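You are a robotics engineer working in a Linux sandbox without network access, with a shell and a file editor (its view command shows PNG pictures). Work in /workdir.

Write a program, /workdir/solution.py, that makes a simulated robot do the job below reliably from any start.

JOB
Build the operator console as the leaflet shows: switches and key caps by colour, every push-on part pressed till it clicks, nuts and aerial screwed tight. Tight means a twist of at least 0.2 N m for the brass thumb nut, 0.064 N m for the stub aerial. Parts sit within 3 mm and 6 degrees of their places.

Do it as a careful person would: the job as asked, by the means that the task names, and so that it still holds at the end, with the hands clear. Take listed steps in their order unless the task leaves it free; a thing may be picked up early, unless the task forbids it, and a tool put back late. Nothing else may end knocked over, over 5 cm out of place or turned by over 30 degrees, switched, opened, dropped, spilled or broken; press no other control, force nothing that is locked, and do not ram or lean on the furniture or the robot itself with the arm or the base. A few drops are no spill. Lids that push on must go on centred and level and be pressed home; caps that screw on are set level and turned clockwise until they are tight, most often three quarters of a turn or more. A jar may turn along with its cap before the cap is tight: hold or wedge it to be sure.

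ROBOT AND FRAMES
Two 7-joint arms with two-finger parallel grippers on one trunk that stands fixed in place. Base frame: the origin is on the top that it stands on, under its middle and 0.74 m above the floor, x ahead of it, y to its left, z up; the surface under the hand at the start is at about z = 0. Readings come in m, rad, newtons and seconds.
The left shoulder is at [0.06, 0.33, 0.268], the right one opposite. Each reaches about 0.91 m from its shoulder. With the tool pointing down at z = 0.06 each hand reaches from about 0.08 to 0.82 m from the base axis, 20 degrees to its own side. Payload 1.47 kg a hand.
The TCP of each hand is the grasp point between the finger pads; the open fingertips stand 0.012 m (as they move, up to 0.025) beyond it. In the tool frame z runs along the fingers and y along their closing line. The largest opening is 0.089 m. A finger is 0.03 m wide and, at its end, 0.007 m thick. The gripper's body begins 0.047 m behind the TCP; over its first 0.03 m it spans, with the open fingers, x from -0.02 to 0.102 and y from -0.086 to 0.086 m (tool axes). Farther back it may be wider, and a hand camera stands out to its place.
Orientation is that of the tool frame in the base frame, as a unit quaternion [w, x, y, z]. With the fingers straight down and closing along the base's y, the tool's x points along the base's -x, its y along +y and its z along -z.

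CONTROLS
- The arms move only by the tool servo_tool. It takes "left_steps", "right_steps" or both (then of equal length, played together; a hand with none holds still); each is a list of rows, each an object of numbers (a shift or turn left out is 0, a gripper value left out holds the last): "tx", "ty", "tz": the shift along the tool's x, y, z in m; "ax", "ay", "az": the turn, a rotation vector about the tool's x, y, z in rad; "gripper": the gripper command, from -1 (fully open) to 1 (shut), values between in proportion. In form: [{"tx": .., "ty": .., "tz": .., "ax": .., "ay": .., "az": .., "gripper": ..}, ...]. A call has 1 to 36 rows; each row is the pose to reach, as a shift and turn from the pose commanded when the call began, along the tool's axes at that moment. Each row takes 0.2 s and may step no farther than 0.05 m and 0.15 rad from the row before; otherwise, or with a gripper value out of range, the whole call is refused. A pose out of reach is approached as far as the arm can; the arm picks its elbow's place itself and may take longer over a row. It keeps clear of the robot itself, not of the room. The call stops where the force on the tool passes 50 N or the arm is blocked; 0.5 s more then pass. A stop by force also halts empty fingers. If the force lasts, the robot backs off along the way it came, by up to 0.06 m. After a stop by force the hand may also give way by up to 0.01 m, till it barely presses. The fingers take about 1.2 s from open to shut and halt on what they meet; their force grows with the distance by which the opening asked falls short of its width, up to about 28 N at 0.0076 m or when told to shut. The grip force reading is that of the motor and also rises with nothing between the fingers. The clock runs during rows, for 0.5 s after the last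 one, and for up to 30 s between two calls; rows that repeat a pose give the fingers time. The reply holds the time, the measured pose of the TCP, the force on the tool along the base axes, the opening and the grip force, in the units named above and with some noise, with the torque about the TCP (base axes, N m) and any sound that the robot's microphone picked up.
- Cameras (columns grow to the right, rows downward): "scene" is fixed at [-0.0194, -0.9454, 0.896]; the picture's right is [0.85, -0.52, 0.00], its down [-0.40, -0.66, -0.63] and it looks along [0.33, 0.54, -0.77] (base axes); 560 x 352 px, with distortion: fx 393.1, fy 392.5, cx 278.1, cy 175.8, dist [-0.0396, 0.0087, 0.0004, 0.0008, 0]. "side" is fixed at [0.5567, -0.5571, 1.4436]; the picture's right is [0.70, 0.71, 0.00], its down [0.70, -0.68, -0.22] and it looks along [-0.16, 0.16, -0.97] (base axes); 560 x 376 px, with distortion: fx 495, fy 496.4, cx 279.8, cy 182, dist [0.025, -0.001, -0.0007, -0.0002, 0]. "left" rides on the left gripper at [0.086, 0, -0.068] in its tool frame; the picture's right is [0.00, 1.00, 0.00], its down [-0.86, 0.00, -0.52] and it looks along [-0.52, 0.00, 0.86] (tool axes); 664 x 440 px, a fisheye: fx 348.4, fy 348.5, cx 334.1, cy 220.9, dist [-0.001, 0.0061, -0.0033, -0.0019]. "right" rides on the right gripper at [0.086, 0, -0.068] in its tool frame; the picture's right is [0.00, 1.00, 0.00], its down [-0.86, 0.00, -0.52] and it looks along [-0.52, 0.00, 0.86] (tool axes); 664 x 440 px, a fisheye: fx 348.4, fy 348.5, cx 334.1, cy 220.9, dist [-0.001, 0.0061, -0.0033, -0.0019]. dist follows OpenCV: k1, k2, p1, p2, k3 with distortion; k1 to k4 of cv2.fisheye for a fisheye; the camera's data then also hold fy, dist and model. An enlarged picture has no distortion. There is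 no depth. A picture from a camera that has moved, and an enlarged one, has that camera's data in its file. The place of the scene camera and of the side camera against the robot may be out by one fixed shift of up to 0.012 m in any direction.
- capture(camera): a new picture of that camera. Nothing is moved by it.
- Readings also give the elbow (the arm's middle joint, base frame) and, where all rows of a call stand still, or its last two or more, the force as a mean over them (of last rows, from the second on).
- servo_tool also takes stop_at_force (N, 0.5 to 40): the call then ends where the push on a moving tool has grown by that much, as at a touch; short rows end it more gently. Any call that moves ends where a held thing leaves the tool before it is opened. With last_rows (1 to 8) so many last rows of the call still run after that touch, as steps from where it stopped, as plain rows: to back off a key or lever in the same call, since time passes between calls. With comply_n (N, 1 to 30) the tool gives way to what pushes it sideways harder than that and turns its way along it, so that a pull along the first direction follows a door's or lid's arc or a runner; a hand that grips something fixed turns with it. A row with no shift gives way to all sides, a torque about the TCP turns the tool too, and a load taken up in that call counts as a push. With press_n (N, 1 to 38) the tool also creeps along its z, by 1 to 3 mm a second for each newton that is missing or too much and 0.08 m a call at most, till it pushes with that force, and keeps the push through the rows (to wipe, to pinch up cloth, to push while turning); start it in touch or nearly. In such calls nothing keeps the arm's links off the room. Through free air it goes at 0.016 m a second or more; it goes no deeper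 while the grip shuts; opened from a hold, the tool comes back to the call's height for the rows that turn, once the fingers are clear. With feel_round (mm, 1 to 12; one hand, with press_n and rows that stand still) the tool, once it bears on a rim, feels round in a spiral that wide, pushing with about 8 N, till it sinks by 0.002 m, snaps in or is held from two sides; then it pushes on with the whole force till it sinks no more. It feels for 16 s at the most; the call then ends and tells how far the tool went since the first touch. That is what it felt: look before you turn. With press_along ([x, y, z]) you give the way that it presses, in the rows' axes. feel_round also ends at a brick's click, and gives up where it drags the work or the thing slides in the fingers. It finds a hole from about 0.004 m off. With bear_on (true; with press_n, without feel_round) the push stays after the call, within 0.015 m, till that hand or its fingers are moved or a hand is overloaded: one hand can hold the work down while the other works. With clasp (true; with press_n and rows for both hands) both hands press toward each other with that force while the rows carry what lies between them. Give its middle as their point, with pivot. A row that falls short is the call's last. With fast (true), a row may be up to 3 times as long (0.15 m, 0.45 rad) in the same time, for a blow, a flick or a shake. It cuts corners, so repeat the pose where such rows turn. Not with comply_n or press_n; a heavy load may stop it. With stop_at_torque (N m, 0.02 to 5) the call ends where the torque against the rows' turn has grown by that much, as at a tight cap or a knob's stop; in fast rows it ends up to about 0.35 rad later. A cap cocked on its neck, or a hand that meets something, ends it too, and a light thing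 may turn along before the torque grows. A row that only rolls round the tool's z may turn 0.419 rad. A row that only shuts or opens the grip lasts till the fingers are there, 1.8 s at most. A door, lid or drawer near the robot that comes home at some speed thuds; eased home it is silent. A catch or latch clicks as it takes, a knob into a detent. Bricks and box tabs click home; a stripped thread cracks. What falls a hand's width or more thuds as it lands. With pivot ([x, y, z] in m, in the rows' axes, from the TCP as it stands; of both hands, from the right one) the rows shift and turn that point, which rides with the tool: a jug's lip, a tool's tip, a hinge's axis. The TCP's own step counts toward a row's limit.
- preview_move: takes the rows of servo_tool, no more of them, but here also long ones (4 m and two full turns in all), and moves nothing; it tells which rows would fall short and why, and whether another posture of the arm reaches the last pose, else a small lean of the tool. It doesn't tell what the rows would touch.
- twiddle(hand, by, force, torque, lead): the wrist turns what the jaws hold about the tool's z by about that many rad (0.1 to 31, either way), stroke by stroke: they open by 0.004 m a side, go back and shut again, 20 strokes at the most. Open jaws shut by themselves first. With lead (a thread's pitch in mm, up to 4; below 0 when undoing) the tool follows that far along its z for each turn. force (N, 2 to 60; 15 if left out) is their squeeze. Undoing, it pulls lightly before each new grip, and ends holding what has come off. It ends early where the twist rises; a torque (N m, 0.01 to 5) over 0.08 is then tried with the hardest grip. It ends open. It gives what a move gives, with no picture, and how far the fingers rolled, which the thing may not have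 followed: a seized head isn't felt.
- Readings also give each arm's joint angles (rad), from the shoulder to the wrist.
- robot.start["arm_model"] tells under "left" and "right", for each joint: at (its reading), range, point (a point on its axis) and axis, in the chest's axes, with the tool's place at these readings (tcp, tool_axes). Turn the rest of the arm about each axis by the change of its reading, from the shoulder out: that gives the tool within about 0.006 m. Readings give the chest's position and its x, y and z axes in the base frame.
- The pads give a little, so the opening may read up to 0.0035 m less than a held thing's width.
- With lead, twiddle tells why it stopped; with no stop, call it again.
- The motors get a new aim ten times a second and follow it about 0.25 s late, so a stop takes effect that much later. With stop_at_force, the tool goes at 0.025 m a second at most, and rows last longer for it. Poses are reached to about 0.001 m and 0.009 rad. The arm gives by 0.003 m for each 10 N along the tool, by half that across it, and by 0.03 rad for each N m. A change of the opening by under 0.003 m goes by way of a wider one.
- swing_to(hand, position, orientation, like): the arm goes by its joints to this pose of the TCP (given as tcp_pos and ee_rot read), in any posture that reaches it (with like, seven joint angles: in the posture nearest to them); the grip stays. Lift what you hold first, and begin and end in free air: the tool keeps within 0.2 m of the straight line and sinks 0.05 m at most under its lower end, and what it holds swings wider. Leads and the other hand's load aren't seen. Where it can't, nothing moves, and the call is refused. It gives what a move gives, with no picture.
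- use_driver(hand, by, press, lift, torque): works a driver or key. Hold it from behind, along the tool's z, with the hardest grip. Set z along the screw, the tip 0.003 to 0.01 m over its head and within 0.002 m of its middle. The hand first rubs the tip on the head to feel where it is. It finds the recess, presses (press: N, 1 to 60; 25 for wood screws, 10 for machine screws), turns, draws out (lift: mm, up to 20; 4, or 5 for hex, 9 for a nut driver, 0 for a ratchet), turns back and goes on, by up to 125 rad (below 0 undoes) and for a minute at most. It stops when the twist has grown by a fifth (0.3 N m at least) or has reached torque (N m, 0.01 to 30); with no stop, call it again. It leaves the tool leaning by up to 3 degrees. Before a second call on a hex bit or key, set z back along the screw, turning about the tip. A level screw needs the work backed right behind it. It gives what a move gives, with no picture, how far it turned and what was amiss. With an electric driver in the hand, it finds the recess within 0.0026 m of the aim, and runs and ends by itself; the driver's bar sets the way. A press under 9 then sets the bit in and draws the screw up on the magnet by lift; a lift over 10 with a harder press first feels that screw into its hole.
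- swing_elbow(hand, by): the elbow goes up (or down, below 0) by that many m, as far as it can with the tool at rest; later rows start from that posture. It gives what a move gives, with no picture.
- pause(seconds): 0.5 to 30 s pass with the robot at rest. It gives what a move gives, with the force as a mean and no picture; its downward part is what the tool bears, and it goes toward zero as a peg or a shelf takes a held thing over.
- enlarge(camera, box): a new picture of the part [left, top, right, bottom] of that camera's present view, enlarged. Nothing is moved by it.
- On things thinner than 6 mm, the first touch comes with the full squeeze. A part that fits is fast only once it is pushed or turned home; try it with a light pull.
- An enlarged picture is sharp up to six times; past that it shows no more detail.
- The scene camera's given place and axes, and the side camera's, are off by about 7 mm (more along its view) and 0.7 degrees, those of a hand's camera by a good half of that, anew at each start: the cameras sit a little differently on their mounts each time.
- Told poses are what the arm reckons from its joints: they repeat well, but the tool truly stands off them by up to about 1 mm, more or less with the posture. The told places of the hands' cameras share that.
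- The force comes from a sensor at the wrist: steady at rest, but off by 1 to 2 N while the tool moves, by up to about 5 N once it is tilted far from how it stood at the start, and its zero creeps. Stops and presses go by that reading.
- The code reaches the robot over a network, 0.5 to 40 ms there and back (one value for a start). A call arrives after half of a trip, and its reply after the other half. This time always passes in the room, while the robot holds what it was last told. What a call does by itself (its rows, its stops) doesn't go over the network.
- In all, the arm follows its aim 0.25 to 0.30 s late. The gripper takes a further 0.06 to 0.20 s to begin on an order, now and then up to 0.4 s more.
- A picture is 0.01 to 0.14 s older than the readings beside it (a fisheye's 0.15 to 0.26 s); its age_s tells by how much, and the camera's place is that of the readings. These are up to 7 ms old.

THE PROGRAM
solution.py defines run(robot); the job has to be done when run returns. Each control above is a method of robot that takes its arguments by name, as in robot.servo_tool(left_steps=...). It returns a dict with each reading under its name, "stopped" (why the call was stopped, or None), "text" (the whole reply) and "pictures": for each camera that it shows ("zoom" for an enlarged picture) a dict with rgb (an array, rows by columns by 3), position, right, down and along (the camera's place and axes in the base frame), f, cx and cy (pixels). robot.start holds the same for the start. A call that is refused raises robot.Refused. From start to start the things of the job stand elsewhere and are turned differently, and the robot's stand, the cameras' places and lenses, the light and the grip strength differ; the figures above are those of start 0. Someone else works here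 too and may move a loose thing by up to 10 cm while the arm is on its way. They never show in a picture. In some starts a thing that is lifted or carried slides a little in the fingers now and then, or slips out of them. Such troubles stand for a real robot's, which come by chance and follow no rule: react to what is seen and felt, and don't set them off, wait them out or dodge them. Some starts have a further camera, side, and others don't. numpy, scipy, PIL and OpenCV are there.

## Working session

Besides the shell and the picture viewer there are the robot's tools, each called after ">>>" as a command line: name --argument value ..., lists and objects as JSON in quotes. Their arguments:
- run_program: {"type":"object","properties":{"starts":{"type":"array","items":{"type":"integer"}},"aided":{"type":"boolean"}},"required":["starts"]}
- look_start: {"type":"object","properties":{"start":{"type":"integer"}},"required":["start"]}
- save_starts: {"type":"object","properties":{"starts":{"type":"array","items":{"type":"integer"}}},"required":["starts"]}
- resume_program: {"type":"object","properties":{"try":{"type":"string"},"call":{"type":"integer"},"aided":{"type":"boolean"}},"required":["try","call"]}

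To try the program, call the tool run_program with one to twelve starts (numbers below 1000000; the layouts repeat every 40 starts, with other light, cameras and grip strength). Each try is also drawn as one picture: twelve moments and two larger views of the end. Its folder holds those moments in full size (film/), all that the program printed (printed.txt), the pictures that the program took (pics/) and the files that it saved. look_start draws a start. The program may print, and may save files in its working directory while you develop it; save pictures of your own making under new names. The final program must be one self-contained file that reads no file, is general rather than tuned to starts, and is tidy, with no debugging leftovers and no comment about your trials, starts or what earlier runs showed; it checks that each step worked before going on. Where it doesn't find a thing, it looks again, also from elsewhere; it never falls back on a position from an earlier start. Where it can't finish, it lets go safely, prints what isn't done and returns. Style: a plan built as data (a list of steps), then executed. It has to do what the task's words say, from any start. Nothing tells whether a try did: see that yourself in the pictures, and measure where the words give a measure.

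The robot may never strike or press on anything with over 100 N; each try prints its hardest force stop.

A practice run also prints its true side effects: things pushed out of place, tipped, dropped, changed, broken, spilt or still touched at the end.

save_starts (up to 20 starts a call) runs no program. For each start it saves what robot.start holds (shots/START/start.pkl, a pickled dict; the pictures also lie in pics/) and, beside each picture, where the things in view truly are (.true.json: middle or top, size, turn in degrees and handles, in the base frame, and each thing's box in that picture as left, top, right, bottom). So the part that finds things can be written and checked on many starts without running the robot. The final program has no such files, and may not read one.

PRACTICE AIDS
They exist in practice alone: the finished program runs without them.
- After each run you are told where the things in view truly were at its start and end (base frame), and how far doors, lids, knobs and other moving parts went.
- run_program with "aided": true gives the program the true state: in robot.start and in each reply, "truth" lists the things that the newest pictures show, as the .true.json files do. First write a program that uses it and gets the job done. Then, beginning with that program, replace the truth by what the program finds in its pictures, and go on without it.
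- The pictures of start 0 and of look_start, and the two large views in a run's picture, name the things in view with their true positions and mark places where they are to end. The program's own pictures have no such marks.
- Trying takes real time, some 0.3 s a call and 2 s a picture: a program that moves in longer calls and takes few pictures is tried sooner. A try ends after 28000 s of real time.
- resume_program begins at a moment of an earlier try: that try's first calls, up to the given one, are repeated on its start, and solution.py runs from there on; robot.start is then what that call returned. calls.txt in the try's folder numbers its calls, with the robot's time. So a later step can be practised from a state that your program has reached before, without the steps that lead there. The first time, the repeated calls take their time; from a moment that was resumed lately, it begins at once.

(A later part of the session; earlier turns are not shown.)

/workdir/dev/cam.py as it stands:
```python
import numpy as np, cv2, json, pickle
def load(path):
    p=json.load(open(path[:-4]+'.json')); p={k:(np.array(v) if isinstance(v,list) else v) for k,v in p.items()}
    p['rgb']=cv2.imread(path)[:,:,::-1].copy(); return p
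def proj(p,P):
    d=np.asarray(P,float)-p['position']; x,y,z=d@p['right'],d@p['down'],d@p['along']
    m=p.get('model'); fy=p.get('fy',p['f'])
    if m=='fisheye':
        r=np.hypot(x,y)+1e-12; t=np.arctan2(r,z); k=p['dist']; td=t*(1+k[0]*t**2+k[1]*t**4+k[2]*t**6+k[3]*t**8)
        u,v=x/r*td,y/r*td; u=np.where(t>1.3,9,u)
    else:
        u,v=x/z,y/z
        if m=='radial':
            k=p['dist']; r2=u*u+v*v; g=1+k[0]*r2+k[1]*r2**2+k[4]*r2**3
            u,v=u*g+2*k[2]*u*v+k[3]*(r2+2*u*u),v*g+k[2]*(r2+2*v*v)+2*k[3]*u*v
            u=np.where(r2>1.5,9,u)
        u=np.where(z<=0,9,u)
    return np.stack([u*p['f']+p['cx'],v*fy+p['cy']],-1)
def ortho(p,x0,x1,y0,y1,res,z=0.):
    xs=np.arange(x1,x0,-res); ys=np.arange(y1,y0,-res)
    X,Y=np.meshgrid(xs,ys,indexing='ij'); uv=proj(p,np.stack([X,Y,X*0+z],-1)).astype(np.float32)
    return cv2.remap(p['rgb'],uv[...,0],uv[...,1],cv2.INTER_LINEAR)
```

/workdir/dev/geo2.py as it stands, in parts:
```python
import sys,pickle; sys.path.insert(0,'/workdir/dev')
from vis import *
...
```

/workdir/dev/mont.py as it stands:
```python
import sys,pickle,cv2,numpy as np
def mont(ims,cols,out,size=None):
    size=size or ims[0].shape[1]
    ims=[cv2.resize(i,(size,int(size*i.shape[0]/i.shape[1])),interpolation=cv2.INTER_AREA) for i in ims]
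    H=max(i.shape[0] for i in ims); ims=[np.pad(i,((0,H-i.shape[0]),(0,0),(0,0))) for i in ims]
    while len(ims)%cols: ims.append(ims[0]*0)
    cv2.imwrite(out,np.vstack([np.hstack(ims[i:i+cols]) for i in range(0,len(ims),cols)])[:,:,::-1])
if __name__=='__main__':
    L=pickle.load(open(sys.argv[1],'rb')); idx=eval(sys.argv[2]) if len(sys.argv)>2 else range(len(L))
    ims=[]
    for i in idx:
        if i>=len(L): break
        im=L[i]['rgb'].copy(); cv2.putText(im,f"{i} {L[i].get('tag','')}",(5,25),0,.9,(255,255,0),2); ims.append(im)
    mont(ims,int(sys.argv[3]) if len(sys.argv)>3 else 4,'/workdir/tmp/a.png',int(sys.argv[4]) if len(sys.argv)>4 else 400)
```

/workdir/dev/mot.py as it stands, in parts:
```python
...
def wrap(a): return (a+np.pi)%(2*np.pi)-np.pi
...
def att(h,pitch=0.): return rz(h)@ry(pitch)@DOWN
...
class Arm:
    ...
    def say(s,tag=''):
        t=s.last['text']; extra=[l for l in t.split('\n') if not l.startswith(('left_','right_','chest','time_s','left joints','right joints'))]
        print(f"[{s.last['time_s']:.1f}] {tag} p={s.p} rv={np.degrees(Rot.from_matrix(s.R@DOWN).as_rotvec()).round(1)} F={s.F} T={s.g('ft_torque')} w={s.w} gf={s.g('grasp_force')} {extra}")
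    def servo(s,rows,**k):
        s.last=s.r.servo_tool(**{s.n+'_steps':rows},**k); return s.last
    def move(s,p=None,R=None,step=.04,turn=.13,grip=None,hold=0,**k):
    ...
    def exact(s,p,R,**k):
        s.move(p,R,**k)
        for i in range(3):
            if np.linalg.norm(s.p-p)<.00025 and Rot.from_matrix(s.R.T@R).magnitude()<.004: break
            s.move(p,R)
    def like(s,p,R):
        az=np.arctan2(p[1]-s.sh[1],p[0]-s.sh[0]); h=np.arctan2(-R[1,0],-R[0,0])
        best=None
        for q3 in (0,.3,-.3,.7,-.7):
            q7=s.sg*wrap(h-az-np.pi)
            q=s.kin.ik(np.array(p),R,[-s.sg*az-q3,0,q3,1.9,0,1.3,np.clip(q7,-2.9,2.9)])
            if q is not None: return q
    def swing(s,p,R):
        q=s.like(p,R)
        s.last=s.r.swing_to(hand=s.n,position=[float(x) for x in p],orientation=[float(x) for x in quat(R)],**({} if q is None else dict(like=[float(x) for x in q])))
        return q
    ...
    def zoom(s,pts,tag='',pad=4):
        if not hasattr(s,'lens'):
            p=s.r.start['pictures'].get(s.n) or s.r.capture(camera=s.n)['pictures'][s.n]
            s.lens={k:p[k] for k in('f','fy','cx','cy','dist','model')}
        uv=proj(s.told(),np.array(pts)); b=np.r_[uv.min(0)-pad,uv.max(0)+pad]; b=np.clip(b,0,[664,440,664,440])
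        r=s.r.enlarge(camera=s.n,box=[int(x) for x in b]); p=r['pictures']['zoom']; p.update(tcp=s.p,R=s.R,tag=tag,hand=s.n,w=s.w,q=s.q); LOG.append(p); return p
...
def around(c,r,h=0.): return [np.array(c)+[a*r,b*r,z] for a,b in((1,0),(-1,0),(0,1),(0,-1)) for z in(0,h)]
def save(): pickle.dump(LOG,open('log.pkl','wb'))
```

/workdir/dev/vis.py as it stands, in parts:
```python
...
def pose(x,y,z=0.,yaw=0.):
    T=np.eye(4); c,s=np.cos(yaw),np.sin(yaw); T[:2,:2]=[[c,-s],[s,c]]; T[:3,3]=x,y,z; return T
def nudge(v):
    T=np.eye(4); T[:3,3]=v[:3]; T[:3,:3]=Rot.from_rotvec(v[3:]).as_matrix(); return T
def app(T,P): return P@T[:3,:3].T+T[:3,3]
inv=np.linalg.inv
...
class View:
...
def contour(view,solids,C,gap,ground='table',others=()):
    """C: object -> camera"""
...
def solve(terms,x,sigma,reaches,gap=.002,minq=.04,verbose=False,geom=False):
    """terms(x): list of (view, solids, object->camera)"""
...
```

View /workdir/tmp/a.png

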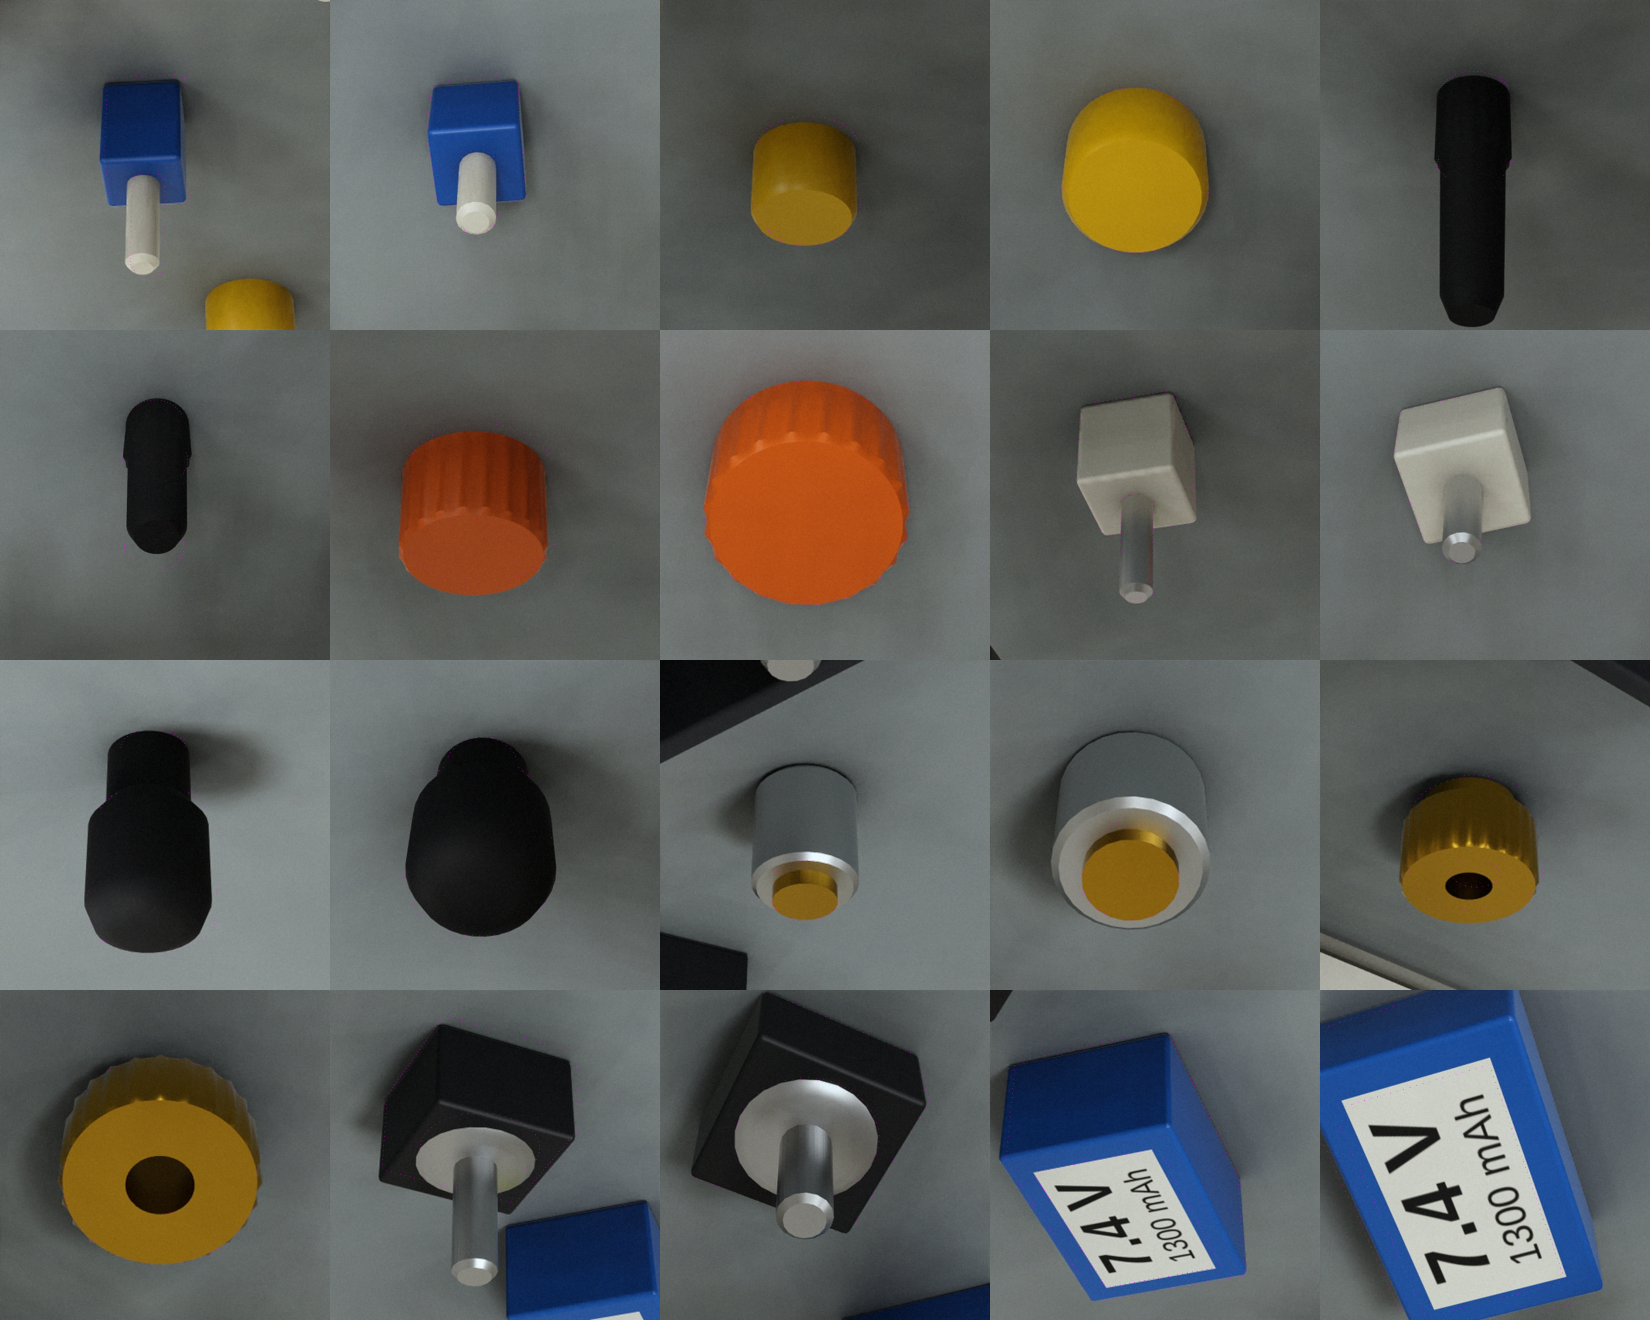

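```bash
cd /workdir; cat > dev/models.py <<'E'
from vis import *
S=Solid;O=(0,0)
KEYS=['green','yellow','blue','red']
def mark(c,at,z,size): return S(c,at,(z-.01,z+.02),size)
SHELL=[S('black',O,(3,30.5),(260,160),(253,153)),S('grey',O,(3,8.5),(253,153)),S('black',(-68,47),(8.5,13.7),27,20.8),S('black',(68,47),(8.5,13.7),27,20.8),
  S('black',(0,47),(8.5,12.4),(56.6,38.7),(51.8,33.8)),S('black',(60,94),(3,21.5),(20.6,20.6)),S('brass',(60,94),(21.5,28.5),5.5)]+[
  s for k in(1,-1) for s in(S('grey',(112*k,30),(8.5,30.5),14),S('grey',(112*k,30),(30.5,43),8),S('grey',(89*k,-56),(8.5,21),6))]
BOARD=[S('pcb',O,(0,3),(200,80))]+[S(c,(-26+30*i,-18),(3,6.6),(21.3,21.3),(16.3,16.3)) for i,c in enumerate(KEYS)]+[
  S('black',(-72,4),(3,6.6),(34.4,34.4),(29.3,29.3)),S('white',(68,24),(3,6.6),(25.3,25.3),(20.3,20.3)),S('can',(0,19),(3,16.7),(31.8,19.8))]
PLATE=[S('cream',O,(0,3),(260,160)),S('black',(0,6),(3,17),(56,27.5)),mark('lcd',(0,6),17,(48.3,18.3))]+[mark('hole',(x,y),3,d) for x,y,d in[(112,30,9.8),(-112,30,9.8),(-72,-22,22),(68,-2,14)]+[(-26+30*i,-44,13) for i in range(4)]]
M=dict(shell=SHELL,board=BOARD,plate=PLATE,
 motor=[S('can',O,(0,18),20),S('brass',O,(18,22),12)],
 battery=[S('blue',O,(0,18.8),(49.7,31.7)),mark('white',O,18.8,(40,24))],
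 encoder=[S('white',O,(0,15.8),(18.8,18.8)),S('hole',O,(15.8,33),6)],
 joy=[S('black',O,(0,15),(27.8,27.8)),S('metal',O,(15,17),22.2,top=8),S('metal',O,(17,36),7.5)],
 nut=[S('brass',O,(0,4),20),S('brass',O,(4,16),25.3),mark('black',O,16,8.8)],
 knob=[S('orange',O,(0,16),27.8)],
 grip=[S('black',O,(0,12),15),S('black',O,(12,16),15,top=23.5),S('black',O,(16,32),23.5,top=25),S('black',O,(32,37),25,top=19)],
 aerial=[S('black',O,(0,17),15),S('black',O,(17,46),13,top=11.5),S('black',O,(46,50),11.5,top=8)])
for c in KEYS:
    M[c+' switch']=[S(c,O,(0,15.8),(14.9,14.9)),S('white',O,(15.8,30),6),S('white',O,(30,31),6,top=4.2)]
    M[c+' cap']=[S(c,O,(0,11.7),20),S(c,O,(11.7,13),20,top=17.6)]
def tipz(w): return .025-(.055-np.sqrt(.055**2-((w-.018)/2)**2))
def fingers(w):
    t=tipz(w)*1000; return [S('black',(0,k*(w*500+3.5)),(t-45,t),(30,7)) for k in(1,-1)]
E
cat > dev/exp.py <<'E'
from mot import *
from models import *
MOUNT=nudge(np.array([.0008,-.002,.0054,-.0058,.0042,0]))
def TT(a): T=np.eye(4); T[:3,:3]=a.R; T[:3,3]=a.p; return T
def yawof(T): return np.arctan2(T[1,0],T[0,0])
def desc(T): return f'{(T[:3,3]*1000).round(2)} r{np.degrees(Rot.from_matrix(T[:3,:3]).as_rotvec()).round(2)}'
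def fit(v,solids,T0,sig,reaches,gap=.001,others=()):
    def terms(x): return [(v,solids,inv(v.T)@T0@nudge(x),'table',others)]
    x,i=solve(terms,np.zeros(6),sig,reaches,gap=gap); T=T0@nudge(x); v.p.setdefault('items',[]).append((solids,inv(v.T)@T)); return T,i['match']
def travel(a,p,R,z=.13,swing=True):
    if a.p[2]<z-.002: a.move([*a.p[:2],z])
    if swing: a.swing([*p[:2],z],R)
    else:
        q=a.like([*p[:2],z],R); h0=np.arctan2(-a.R[1,0],-a.R[0,0]); h1=np.arctan2(-R[1,0],-R[0,0])
        dq=-a.sg*((q[0]+q[2])-(a.q[0]+a.q[2]))+a.sg*(q[6]-a.q[6]); dh=dq+wrap(h1-h0-dq)
        n=int(abs(dh)/3)+1; p0=a.p
        for i in range(1,n+1): a.move(p0+(np.r_[p[:2],z]-p0)*i/n,att(h0+dh*i/n))
    a.exact(p,R)
def opn(w): return float(np.clip(1-2*w/.0887,-1,1))
def pick(a,name,xy,yaw,h,width,tip,off=(0,0),rel=None,margin=.016):
    R=att(h); d=np.array([np.cos(h),np.sin(h)]); big=name in('board','plate')
    T=pose(*xy,0,yaw); g=app(T,np.array([*off,0])); a.grip(-1)
    travel(a,[*(g[:2]+(0 if big else .03)*d),.15 if big else .09],R,.15)
    v=View(a.zoom(around([*xy,0],.14 if big else .04,.04),name),MOUNT)
    T,q=fit(v,M[name],T,[.01,.01,1e-5,1e-5,1e-5,.05],[.006,.004,.002,.001,.0005],.003 if big else .001); print(name,'at',desc(T),round(q,2))
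    if rel is not None: h=yawof(T)+rel; R=att(h)
    g=app(T,np.array([*off,0])); z=tip+tipz(width)
    a.move([*g[:2],z+.04],R,grip=opn(width+margin),hold=3); a.exact([*g[:2],z],R); a.grip(1); a.say('grip')
    H=inv(TT(a))@T; H[1,3]-=app(H,np.array([*off,0]))[1]
    return H
def inhand(a,v,name,H,sig=[.002,.002,.002,.02,.02,.03]):
    big=name in('board','plate'); oth=[(fingers(a.w),inv(v.T)@TT(a))]
    T,q=fit(v,M[name],TT(a)@H,sig,[.003,.002,.001,.0005,.0003],.003 if big else .0007,oth); return inv(TT(a))@T,q
def hover(a,name,H,base,TB,seat,rise):
    G=TB@seat@inv(H); G[2,3]+=rise; h=np.arctan2(-G[1,0],-G[0,0]); travel(a,G[:3,3],att(h),swing=False)
    big=name in('board','plate'); c=(TB@seat)[:3,3]
    v=View(a.zoom(around(c,.12 if big else .05,.04),name+' hover'),MOUNT)
    H1,q=inhand(a,v,name,H); print('  H ',desc(inv(H)@H1),round(q,2))
    oth=[(fingers(a.w),inv(v.T)@TT(a)),(M[name],inv(v.T)@TT(a)@H1)]
    TB1,q=fit(v,M[base],TB,[.002,.002,.001,.003,.003,.01],[.003,.002,.001,.0005],.002,oth); print('  TB',desc(inv(TB)@TB1),round(q,2))
    return H1,TB1
def goal(H,TB,seat,keep=None):
    G=TB@seat@inv(H); h=np.arctan2(-G[1,0],-G[0,0]) if keep is None else keep; R=att(h); return (TB@seat)[:3,3]-R@H[:3,3],R
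def push(a,p,R,depth):
    a.exact(p+[0,0,depth+.003],R); a.say('above')
    a.move(p-[0,0,.002],R,step=.001,stop_at_force=4); a.say(f'touch gap={1000*(a.p[2]-p[2]):.1f}')
    for n in (8,14,20,28):
        r=a.servo([{}]*6,press_n=n); a.say(f'press{n} gap={1000*(a.p[2]-p[2]):.1f}')
        if 'click' in r['text']: break
def release(a,m=.007):
    a.grip(opn(a.w+m)); a.move(a.p+[0,0,.04]); a.say('up')
E
cat > solution.py <<'E'
import sys; sys.path.insert(0,'/workdir/dev')
from exp import *
def run(robot):
  try:
    L,a=Arm(robot,'left'),Arm(robot,'right')
    L.move(L.p+[0,0,.08]); L.swing([.35,.55,.3],att(-.5)); a.last=L.last
    TS=pose(.3338,-.3151,0,-1.5761); r=np.radians
    for name,xy,yaw,h,w,tip,off,rel,base,seat,depth in [
      ('motor',(.487,-.37),0,.6,.02,.007,O,None,'shell',pose(.068,.047,.0085,1.57+0),.005),
      ('motor',(.421,-.129),0,1.5,.02,.007,O,None,'shell',pose(-.068,.047,.0085,1.57*2),.005),
      ('battery',(.507,-.023),r(-110),r(-20),.05,.007,O,np.pi/2,'shell',pose(0,.047,.0085,np.pi),.004),
      ('board',(.275,-.595),r(-92),r(88),.02,.005,(0,.019),np.pi,'shell',pose(0,-.026,.010,0),.012)]:
        H=pick(a,name,xy,yaw,h,w,tip,off,rel)
        a.move(a.p+[0,0,.03]); v=View(a.zoom(around(app(TT(a),H[:3,3]),.1 if name=='board' else .025,.03),name+' held'),MOUNT)
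        H1,q=inhand(a,v,name,H); print('  H0',desc(inv(H)@H1),round(q,2))
        H1,TB=hover(a,name,H,base,TS,seat,.03)
        p,R=goal(H1,TB,seat); push(a,p,R,depth)
        a.zoom(around(app(TT(a),H[:3,3]),.1 if name=='board' else .03,.03),name+' seated')
        release(a)
  finally: save()
E
cat > dev/show.py <<'E'
import sys,pickle; sys.path.insert(0,'/workdir/dev')
from vis import *
from mont import mont
L=pickle.load(open(sys.argv[1],'rb')); ims=[]
size=int(sys.argv[4]) if len(sys.argv)>4 else 400
for i in eval(sys.argv[2]):
    if i>=len(L): break
    v=View(L[i]); im=L[i]['rgb'].copy()
    for s,C in L[i].get('items',[]):
        for u in contour(v,s,C,.002)[2]: cv2.circle(im,(int(round(u[0])),int(round(u[1]))),1,(255,0,255),-1)
    cv2.putText(im,f"{i} {L[i].get('tag','')}",(5,25),0,.9,(255,255,0),2); ims.append(im)
mont(ims,int(sys.argv[3]) if len(sys.argv)>3 else 4,'/workdir/tmp/a.png',size)
E
```

```text
(no output)
```

>>> run_program --starts '[0]'

```text
start 0: the program ran to its end; ended at 153 s after 133 calls; force stops 0; side effects: none; picture: runs/008_start0/film.png
truly, at the start (base frame, m): battery pack middle [0.507, -0.023, 0.01], turned -110.0 degrees; circuit board middle [0.275, -0.595, 0.009], turned -92.0 degrees; face plate middle [0.212, -0.014, 0.009], turned -23.0 degrees; rumble motor middle [0.421, -0.129, 0.011], turned -118.0 degrees; brass thumb nut middle [0.526, 0.077, 0.008], turned -148.0 degrees; rumble motor middle [0.487, -0.37, 0.011], turned 29.0 degrees; brass thumb nut middle [0.486, -0.212, 0.008], turned -102.0 degrees; joystick module middle [0.487, -0.096, 0.018], turned -63.0 degrees; joystick grip middle [0.15, -0.621, 0.019], turned 28.0 degrees; encoder module middle [0.351, -0.779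, 0.017], turned -2.0 degrees; speed knob middle [0.382, -0.717, 0.008], turned 0.0 degrees; green key switch middle [0.349, -0.598, 0.016], turned -99.0 degrees; green key cap middle [0.376, -0.48, 0.007], turned -55.0 degrees; yellow key switch middle [0.415, -0.505, 0.016], turned -87.0 degrees; yellow key cap middle [0.523, -0.603, 0.007], turned -67.0 degrees; blue key switch middle [0.446, -0.604, 0.016], turned -102.0 degrees
truly, at the end (base frame, m): battery pack middle [0.382, -0.315, 0.018], turned 91.0 degrees; circuit board middle [0.31, -0.314, 0.019], turned -90.0 degrees; face plate middle [0.212, -0.014, 0.009], turned -23.0 degrees; rumble motor middle [0.382, -0.247, 0.019], turned -29.0 degrees; brass thumb nut middle [0.526, 0.077, 0.008], turned -148.0 degrees; rumble motor middle [0.383, -0.383, 0.02], turned 28.0 degrees; brass thumb nut middle [0.486, -0.212, 0.008], turned -102.0 degrees; joystick module middle [0.487, -0.096, 0.018], turned -63.0 degrees; joystick grip middle [0.15, -0.621, 0.019], turned 28.0 degrees; encoder module middle [0.351, -0.779, 0.017], turned -2.0 degrees; speed knob middle [0.382, -0.717, 0.008], turned 0.0 degrees; green key switch middle [0.349, -0.598, 0.016], turned -99.0 degrees; green key cap middle [0.376, -0.48, 0.007], turned -55.0 degrees; yellow key switch middle [0.415, -0.505, 0.016], turned -87.0 degrees; yellow key cap middle [0.523, -0.603, 0.007], turned -67.0 degrees; blue key switch middle [0.446, -0.604, 0.016], turned -102.0 degrees
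.01 0.03 0.08] 0.82
[104.7] above p=[ 0.3816 -0.3155  0.0441] rv=[  -0.2   -0.  -179. ] F=[ 0.   0.2 -0.8] T=[-0.03  0.01  0.  ] w=0.05 gf=26.9 []
[107.3] touch gap=-0.1 p=[ 0.3833 -0.316   0.0377] rv=[  -0.   -0. -179.] F=[0.4 0.1 0.5] T=[-0.01  0.06  0.  ] w=0.05 gf=27.4 ["stopped in row 9 (right hand): the force on the tool changed by as much as was asked; the commanded pose now lies on the row's line, as far along as the tool got"]
[109.1] press8 gap=-0.2 p=[ 0.3836 -0.316   0.0376] rv=[  -0.4    0.2 -179. ] F=[-1.9 -0.4  6.1] T=[ 0.04  0.21 -0.04] w=0.05 gf=26.8 []
[110.9] press14 gap=-0.3 p=[ 0.3837 -0.3159  0.0375] rv=[  -0.4    0.2 -179.2] F=[-4.5 -0.2 11.5] T=[ 0.    0.23 -0.1 ] w=0.05 gf=27.2 []
[112.6] press20 gap=-0.3 p=[ 0.3837 -0.3159  0.0375] rv=[  -0.2   -0.  -179.2] F=[-6.4 -2.1 18.9] T=[ 0.1   0.35 -0.22] w=0.05 gf=27.1 []
[114.4] press28 gap=-0.3 p=[ 0.384  -0.3156  0.0375] rv=[  -0.    -0.  -179.2] F=[-11.2  -0.3  27.4] T=[ 0.04  0.32 -0.27] w=0.05 gf=27.0 []
[116.6] up p=[ 0.382  -0.3158  0.0677] rv=[   0.7   -0.5 -178.7] F=[0.1 0.  0. ] T=[ 0.    0.02 -0.02] w=0.0572 gf=0.1 []
board at [ 273.13 -595.05    0.  ] r[  0.     0.   -92.44] 0.86
[128.6] grip p=[ 0.2918 -0.5958  0.03  ] rv=[-0.3  0.1 87.6] F=[ 0.2 -0.1  1.2] T=[ 0.19 -0.02  0.01] w=0.02 gf=27.9 []
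  H0 [ 0.7  -1.36  1.12] r[-0.1   0.22  0.2 ] 0.71
  H  [ 0.7  -1.37  1.06] r[-0.15  0.18  0.22] 0.66
  TB [0.31 0.41 0.89] r[-0.25  0.14 -0.15] 0.59
[139.1] above p=[ 0.3286 -0.3156  0.0544] rv=[-0.4 -0.4 89.2] F=[ 0.2 -0.3 -0.4] T=[0.03 0.02 0.  ] w=0.02 gf=28.2 []
[143.2] touch gap=0.4 p=[ 0.3281 -0.3146  0.0403] rv=[-0.1  0.1 89.4] F=[ 0.3 -0.2 -1. ] T=[0.03 0.05 0.  ] w=0.02 gf=27.5 ["stopped in row 17 (right hand): the force on the tool changed by as much as was asked; the commanded pose now lies on the row's line, as far along as the tool got"]
[144.9] press8 gap=0.2 p=[ 0.3286 -0.3146  0.0401] rv=[-0.1  0.3 89.4] F=[-3.3  0.4  9.5] T=[-0.48  0.1  -0.07] w=0.02 gf=27.6 []
[146.7] press14 gap=-0.1 p=[ 0.3288 -0.3146  0.0398] rv=[-0.1  0.1 89.4] F=[-2.6 -1.8 11.5] T=[-0.05  0.18  0.16] w=0.02 gf=27.8 []
[148.5] press20 gap=-0.4 p=[ 0.3288 -0.3146  0.0395] rv=[-0.1  0.3 89.4] F=[-7.5 -1.7 21. ] T=[-0.05  0.13  0.16] w=0.02 gf=27.2 []
[150.2] press28 gap=-0.6 p=[ 0.3289 -0.3148  0.0393] rv=[-0.1  0.3 89.4] F=[-8.6 -2.  24.2] T=[-0.03  0.23  0.16] w=0.02 gf=28.1 []
[152.9] up p=[ 0.3279 -0.3143  0.0706] rv=[-0.3  0.1 89.4] F=[ 0.1 -0.4 -0.2] T=[0.05 0.02 0.  ] w=0.0272 gf=0.0 []
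```

```bash
cd /workdir; d=$(ls -d runs/* | tail -1); sed -E 's/rv=\[[^]]*\] //; s/ +/ /g; s/stopped in row [0-9]+ \(right hand\): the force on the tool changed[^"]*/TOUCH/' $d/printed.txt | cut -c1-260; python3 dev/show.py $d/log.pkl "range(16)" 4 400
```

```text
motor at [ 484.46 -371.19 0. ] r[ 0. -0. -0.] 0.68
[19.9] grip p=[ 0.4846 -0.3709 0.0315] F=[0. 0.2 0.3] T=[-0.02 0. 0. ] w=0.02 gf=28.4 []
 H0 [-0.66 0.62 0.86] r[ 0.43 -0.43 0. ] 0.64
 H [-0.17 0.89 0.59] r[ 0.21 -0.25 -0. ] 0.6
 TB [0.3 0.12 1.25] r[-0.06 0.03 -0.15] 0.8
[29.2] above p=[ 0.3806 -0.3845 0.0481] F=[ 0.1 -0.3 -0.1] T=[0.06 0.02 0.01] w=0.02 gf=27.7 []
[32.1] touch gap=-0.9 p=[ 0.3808 -0.3844 0.0397] F=[ 1.4 -0.5 -2.1] T=[0.03 0.06 0. ] w=0.02 gf=28.3 ['heard: snap', "TOUCH"]
[33.9] press8 gap=-0.9 p=[ 0.3808 -0.3845 0.0397] F=[-3.9 0.3 8.4] T=[0.06 0.08 0.01] w=0.02 gf=28.2 []
[35.6] press14 gap=-0.9 p=[ 0.3809 -0.3845 0.0397] F=[-6.3 0.8 13.8] T=[0.06 0.14 0.03] w=0.02 gf=28.0 []
[37.4] press20 gap=-1.2 p=[ 0.381 -0.3844 0.0394] F=[-7.8 1.1 18.8] T=[0.08 0.21 0.07] w=0.02 gf=27.6 []
[39.2] press28 gap=-1.7 p=[ 0.381 -0.3843 0.0389] F=[-11.6 1.4 28.1] T=[0.1 0.35 0.07] w=0.02 gf=27.9 []
[41.9] up p=[ 0.3806 -0.3842 0.0694] F=[ 0.3 -0.2 0.7] T=[0.02 0.03 0. ] w=0.0268 gf=0.0 []
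motor at [ 420.49 -129.89 -0. ] r[0. 0. 0.] 0.66
[55.5] grip p=[ 0.4202 -0.1301 0.0318] F=[0.4 0.3 0.3] T=[-0.03 0.06 0. ] w=0.0196 gf=28.0 []
 H0 [-1.36 -0.27 0.73] r[0.27 0.09 0. ] 0.59
 H [-0.37 1.69 -0.13] r[-0.46 0.03 0. ] 0.97
 TB [0.66 0.09 1.15] r[ 0.17 -0.03 -0.07] 0.86
[64.7] above p=[ 0.3824 -0.2477 0.0494] F=[ 0. 0.1 -0.1] T=[-0.03 0.01 0. ] w=0.0196 gf=27.6 []
[67.2] touch gap=-0.8 p=[ 0.3832 -0.2477 0.0409] F=[-1. -0.6 2.9] T=[0.04 0.03 0. ] w=0.0196 gf=28.0 []
[69.0] press8 gap=-1.7 p=[ 0.3827 -0.2483 0.04 ] F=[-5.2 -0.1 9.8] T=[ 0.11 0.12 -0.02] w=0.0196 gf=27.7 ['heard: snap']
[70.8] press14 gap=-1.7 p=[ 0.3827 -0.2483 0.04 ] F=[-4.5 -1.8 11.6] T=[0.04 0.16 0.04] w=0.0196 gf=27.9 []
[72.5] press20 gap=-1.8 p=[ 0.3828 -0.2482 0.0399] F=[-7.8 -2.6 19.9] T=[0. 0.25 0.03] w=0.0196 gf=28.5 []
[74.3] press28 gap=-2.7 p=[ 0.3834 -0.2483 0.039 ] F=[-11.3 -3.6 28.9] T=[0.04 0.31 0.04] w=0.0196 gf=27.6 []
[76.6] up p=[ 0.3833 -0.2479 0.0695] F=[ 0.2 -0.1 0.5] T=[0.01 0.03 0. ] w=0.0268 gf=0.0 []
battery at [506.61 -24.1 -0. ] r[ 0. -0. -110.35] 0.52
[91.4] grip p=[ 0.5066 -0.0237 0.0295] F=[0.1 0. 0.2] T=[0. 0.02 0. ] w=0.05 gf=26.8 []
 H0 [ 0.05 -0.17 0.99] r[-3.54 0.05 0.19] 0.64
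 H [-0.18 1.71 1.01] r[ 5.35 -1.17 -1.11] 0.47
 TB [0.72 0.04 0.77] r[0.01 0.03 0.08] 0.82
[104.7] above p=[ 0.3816 -0.3155 0.0441] F=[ 0. 0.2 -0.8] T=[-0.03 0.01 0. ] w=0.05 gf=26.9 []
[107.3] touch gap=-0.1 p=[ 0.3833 -0.316 0.0377] F=[0.4 0.1 0.5] T=[-0.01 0.06 0. ] w=0.05 gf=27.4 ["TOUCH"]
[109.1] press8 gap=-0.2 p=[ 0.3836 -0.316 0.0376] F=[-1.9 -0.4 6.1] T=[ 0.04 0.21 -0.04] w=0.05 gf=26.8 []
[110.9] press14 gap=-0.3 p=[ 0.3837 -0.3159 0.0375] F=[-4.5 -0.2 11.5] T=[ 0. 0.23 -0.1 ] w=0.05 gf=27.2 []
[112.6] press20 gap=-0.3 p=[ 0.3837 -0.3159 0.0375] F=[-6.4 -2.1 18.9] T=[ 0.1 0.35 -0.22] w=0.05 gf=27.1 []
[114.4] press28 gap=-0.3 p=[ 0.384 -0.3156 0.0375] F=[-11.2 -0.3 27.4] T=[ 0.04 0.32 -0.27] w=0.05 gf=27.0 []
[116.6] up p=[ 0.382 -0.3158 0.0677] F=[0.1 0. 0. ] T=[ 0. 0.02 -0.02] w=0.0572 gf=0.1 []
board at [ 273.13 -595.05 0. ] r[ 0. 0. -92.44] 0.86
[128.6] grip p=[ 0.2918 -0.5958 0.03 ] F=[ 0.2 -0.1 1.2] T=[ 0.19 -0.02 0.01] w=0.02 gf=27.9 []
 H0 [ 0.7 -1.36 1.12] r[-0.1 0.22 0.2 ] 0.71
 H [ 0.7 -1.37 1.06] r[-0.15 0.18 0.22] 0.66
 TB [0.31 0.41 0.89] r[-0.25 0.14 -0.15] 0.59
[139.1] above p=[ 0.3286 -0.3156 0.0544] F=[ 0.2 -0.3 -0.4] T=[0.03 0.02 0. ] w=0.02 gf=28.2 []
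[143.2] touch gap=0.4 p=[ 0.3281 -0.3146 0.0403] F=[ 0.3 -0.2 -1. ] T=[0.03 0.05 0. ] w=0.02 gf=27.5 ["TOUCH"]
[144.9] press8 gap=0.2 p=[ 0.3286 -0.3146 0.0401] F=[-3.3 0.4 9.5] T=[-0.48 0.1 -0.07] w=0.02 gf=27.6 []
[146.7] press14 gap=-0.1 p=[ 0.3288 -0.3146 0.0398] F=[-2.6 -1.8 11.5] T=[-0.05 0.18 0.16] w=0.02 gf=27.8 []
[148.5] press20 gap=-0.4 p=[ 0.3288 -0.3146 0.0395] F=[-7.5 -1.7 21. ] T=[-0.05 0.13 0.16] w=0.02 gf=27.2 []
[150.2] press28 gap=-0.6 p=[ 0.3289 -0.3148 0.0393] F=[-8.6 -2. 24.2] T=[-0.03 0.23 0.16] w=0.02 gf=28.1 []
[152.9] up p=[ 0.3279 -0.3143 0.0706] F=[ 0.1 -0.4 -0.2] T=[0.05 0.02 0. ] w=0.0272 gf=0.0 []
```

View /workdir/tmp/a.png

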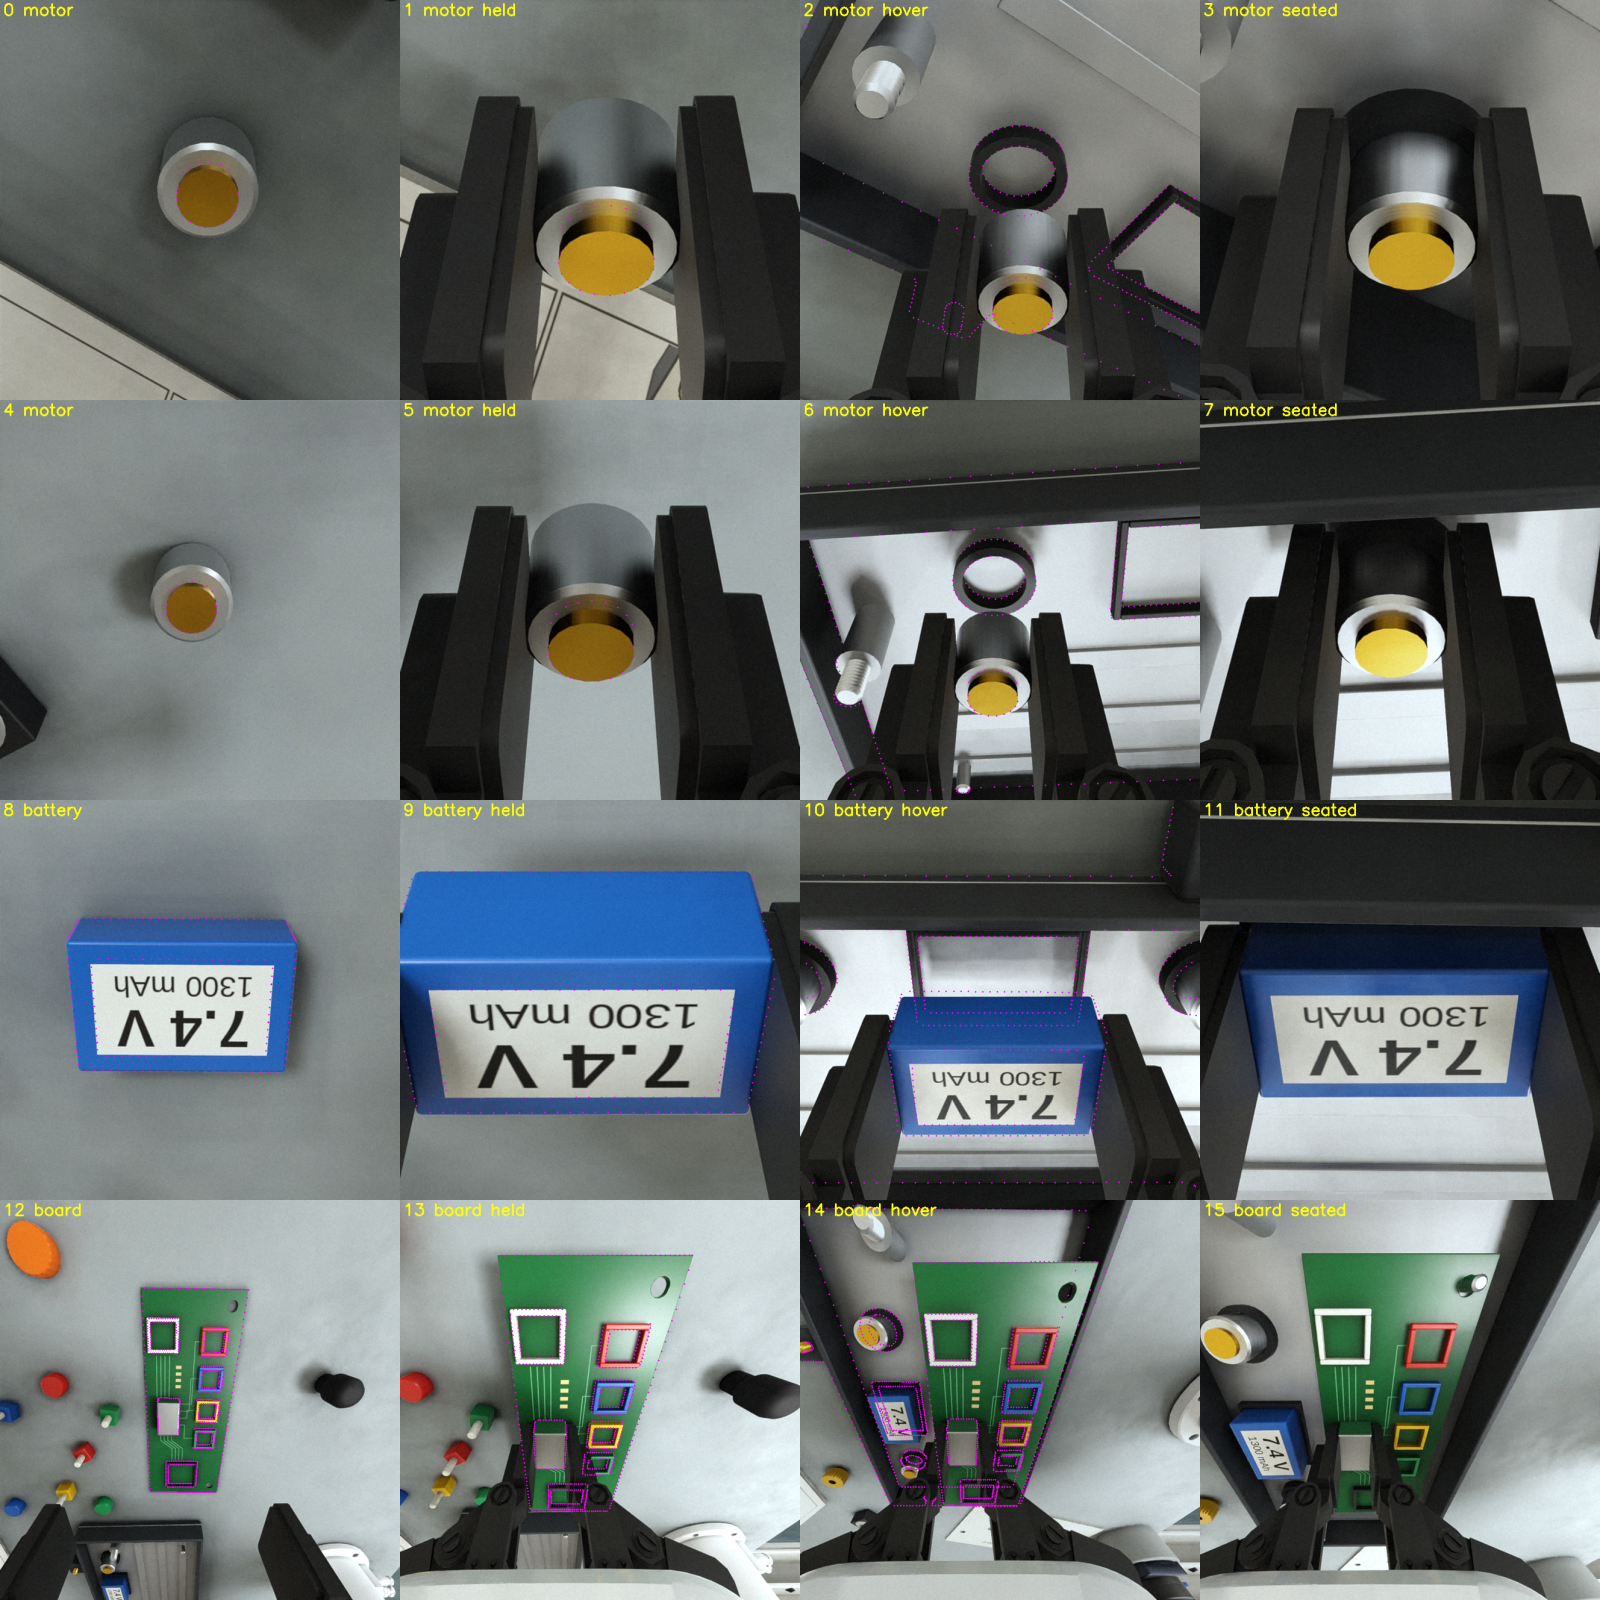

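```bash
cd /workdir; cat > solution.py <<'E'
import sys; sys.path.insert(0,'/workdir/dev')
from exp import *
def run(robot):
    L,a=Arm(robot,'left'),Arm(robot,'right')
    L.move(L.p+[0,0,.08]); L.swing([.35,.55,.3],att(-.5)); a.last=L.last
    out=open('out.txt','w')
    p=np.array([.33,-.3,.1]); R=att(1.57); a.swing(p,R); c=p.copy()
    def rep(tag): print(tag,((a.p-c)*1000).round(1),np.degrees(Rot.from_matrix(a.R@R.T).as_rotvec()).round(1),file=out)
    def mv(d,n=1,hold=0,**k):
        nonlocal c
        t=R.T@np.array(d); a.servo([dict(zip(('tx','ty','tz'),map(float,t*i/n))) for i in list(range(1,n+1))+[n]*hold],**k); c=c+d
    rep('swing')
    for i in range(3): mv([0,0,0]); rep('null')
    for i in range(6): mv([.0002,0,0]); rep('+x.2')
    for i in range(6): mv([-.0002,0,0]); rep('-x.2')
    for i in range(3): mv([0,.0005,0]); rep('+y.5')
    for i in range(3): mv([0,-.0005,0]); rep('-y.5')
    for i in range(3): mv([0,0,-.02],2); rep('down'); mv([0,0,.02],2); rep('up')
    for i in range(5): mv([0,0,-.003],3); rep('down3')
    for i in range(3): mv([0,0,-.003],3,stop_at_force=4); rep('down3 s')
    mv([0,0,0],hold=8); rep('hold')
    for i in range(2): mv([.05,0,0],2); rep('+x50'); mv([0,0,-.003]); rep('down'); mv([-.05,0,0.003],2); rep('-x50')
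    out.close()
    for arm in (a,):
      arm.swing([.36,.08,.2],att(1.2)); arm.move([.30,.08,.12],att(2.2))
      for g in (-1,-.3,.3):
        arm.grip(g); arm.move(hold=1)
        for k in (1,-1): arm.zoom([arm.p+arm.R@[x,k*(arm.w/2+y),z] for x in(-.016,.016) for y in(0,.015) for z in(-.02,tipz(arm.w))],f'finger {g}')
    save()
E
```

```text
(no output)
```

>>> run_program --starts '[0]'

```text
start 0: the program ran to its end; ended at 58 s after 59 calls; force stops 0; side effects: none; picture: runs/009_start0/film.png
truly, at the start (base frame, m): battery pack middle [0.507, -0.023, 0.01], turned -110.0 degrees; circuit board middle [0.275, -0.595, 0.009], turned -92.0 degrees; face plate middle [0.212, -0.014, 0.009], turned -23.0 degrees; rumble motor middle [0.421, -0.129, 0.011], turned -118.0 degrees; brass thumb nut middle [0.526, 0.077, 0.008], turned -148.0 degrees; rumble motor middle [0.487, -0.37, 0.011], turned 29.0 degrees; brass thumb nut middle [0.486, -0.212, 0.008], turned -102.0 degrees; joystick module middle [0.487, -0.096, 0.018], turned -63.0 degrees; joystick grip middle [0.15, -0.621, 0.019], turned 28.0 degrees; encoder module middle [0.351, -0.779, 0.017], turned -2.0 degrees; speed knob middle [0.382, -0.717, 0.008], turned 0.0 degrees; green key switch middle [0.349, -0.598, 0.016], turned -99.0 degrees; green key cap middle [0.376, -0.48, 0.007], turned -55.0 degrees; yellow key switch middle [0.415, -0.505, 0.016], turned -87.0 degrees; yellow key cap middle [0.523, -0.603, 0.007], turned -67.0 degrees; blue key switch middle [0.446, -0.604, 0.016], turned -102.0 degrees
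truly, at the end (base frame, m): battery pack middle [0.507, -0.023, 0.01], turned -110.0 degrees; circuit board middle [0.275, -0.595, 0.009], turned -92.0 degrees; face plate middle [0.212, -0.014, 0.009], turned -23.0 degrees; rumble motor middle [0.421, -0.129, 0.011], turned -118.0 degrees; brass thumb nut middle [0.526, 0.077, 0.008], turned -148.0 degrees; rumble motor middle [0.487, -0.37, 0.011], turned 29.0 degrees; brass thumb nut middle [0.486, -0.212, 0.008], turned -102.0 degrees; joystick module middle [0.487, -0.096, 0.018], turned -63.0 degrees; joystick grip middle [0.15, -0.621, 0.019], turned 28.0 degrees; encoder module middle [0.351, -0.779, 0.017], turned -2.0 degrees; speed knob middle [0.382, -0.717, 0.008], turned 0.0 degrees; green key switch middle [0.349, -0.598, 0.016], turned -99.0 degrees; green key cap middle [0.376, -0.48, 0.007], turned -55.0 degrees; yellow key switch middle [0.415, -0.505, 0.016], turned -87.0 degrees; yellow key cap middle [0.523, -0.603, 0.007], turned -67.0 degrees; blue key switch middle [0.446, -0.604, 0.016], turned -102.0 degrees
```

```bash
cd /workdir; d=$(ls -d runs/* | tail -1); cat $d/out.txt | tr -s ' ' | paste - - ; python3 - <<E
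import pickle,sys,numpy as np
sys.path.insert(0,'dev')
from mont import mont
L=pickle.load(open('$d/log.pkl','rb'))
mont([(255*(p['rgb']/255.)**.55).astype(np.uint8) for p in L],3,'tmp/a.png',520)
E
```

```text
swing [ 0. 0.3 -0.1] [-0.2 0.1 0.1]	null [0. 0. 0.] [-0.1 0.1 0. ]
null [0. 0.1 0. ] [-0.1 0.1 0. ]	null [0. 0. 0.] [-0.1 0.1 0. ]
+x.2 [-0.2 0.1 0. ] [-0.1 0.1 0. ]	+x.2 [-0.4 0.1 0. ] [-0.1 0.1 0. ]
+x.2 [-0.6 0. 0. ] [-0.1 0.1 0. ]	+x.2 [-0.8 0.1 0. ] [-0.1 0.1 0. ]
+x.2 [-0.1 -0.6 -0.1] [-0.1 0.1 0. ]	+x.2 [ 0.3 0.5 -0.2] [-0.1 0.1 0. ]
-x.2 [ 0.5 0.5 -0.2] [-0.1 0.1 0. ]	-x.2 [ 0.7 0.5 -0.2] [-0.1 0.1 0. ]
-x.2 [-0.6 -0.2 0. ] [-0.1 0.1 0. ]	-x.2 [-0.4 -0.2 0. ] [-0.1 0.1 0. ]
-x.2 [-0.2 -0.1 0. ] [-0.1 0.1 0. ]	-x.2 [ 0. -0.1 0. ] [-0.1 0.1 0. ]
+y.5 [ 0. -0.6 0. ] [-0.1 0.1 0. ]	+y.5 [-0.2 0.4 -0.1] [-0.1 0.1 0. ]
+y.5 [-0.2 -0.2 -0.1] [-0.1 0.1 0. ]	-y.5 [-0.2 0.3 -0.1] [-0.1 0.1 0. ]
-y.5 [ 0.1 -0.5 -0.2] [-0.1 0.1 0. ]	-y.5 [ 0.2 0.1 -0.2] [-0.1 0.1 0. ]
down [-0.1 -0.3 -0.1] [-0.1 0.2 -0.1]	up [-0.1 0.1 0.2] [-0.2 0. 0. ]
down [-0.3 0. 0.1] [-0.1 0.1 -0. ]	up [ 0. -0.3 -0.3] [-0.2 0. 0. ]
down [-0.4 -0.2 0.6] [-0.1 0.1 -0. ]	up [-0.4 -0.2 -0.1] [-0.2 0. 0. ]
down3 [0.2 0. 0.3] [-0.1 0.1 0. ]	down3 [ 0. -0.2 -0.4] [-0.1 0.1 0. ]
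down3 [0.6 0.1 0.4] [-0.1 0.1 0. ]	down3 [-0.5 0.2 -0.4] [-0.1 0.1 0. ]
down3 [ 0.5 0. -0.6] [-0.1 0.1 0. ]	down3 s [-0.3 -0.2 -0.5] [-0.1 0.2 0. ]
down3 s [0.4 0. 0.2] [-0.1 0.1 -0. ]	down3 s [ 0.5 -0.1 -0.3] [-0.1 0.1 -0. ]
hold [ 0.2 0.1 -0.5] [-0.1 0.1 -0. ]	+x50 [ 0.1 0.1 -0.2] [-0.1 0.2 0. ]
down [ 0.1 0.3 -0.6] [-0.1 0.1 0. ]	-x50 [ 0.1 0.1 -0.2] [-0.1 -0.1 0. ]
+x50 [ 0.2 -0.2 -0.6] [-0.1 0.2 -0.1]	down [ 0.1 -0.1 -0.2] [-0.1 0.1 0. ]
-x50 [-0.3 0.2 -0.4] [-0.2 0. 0. ]	
```

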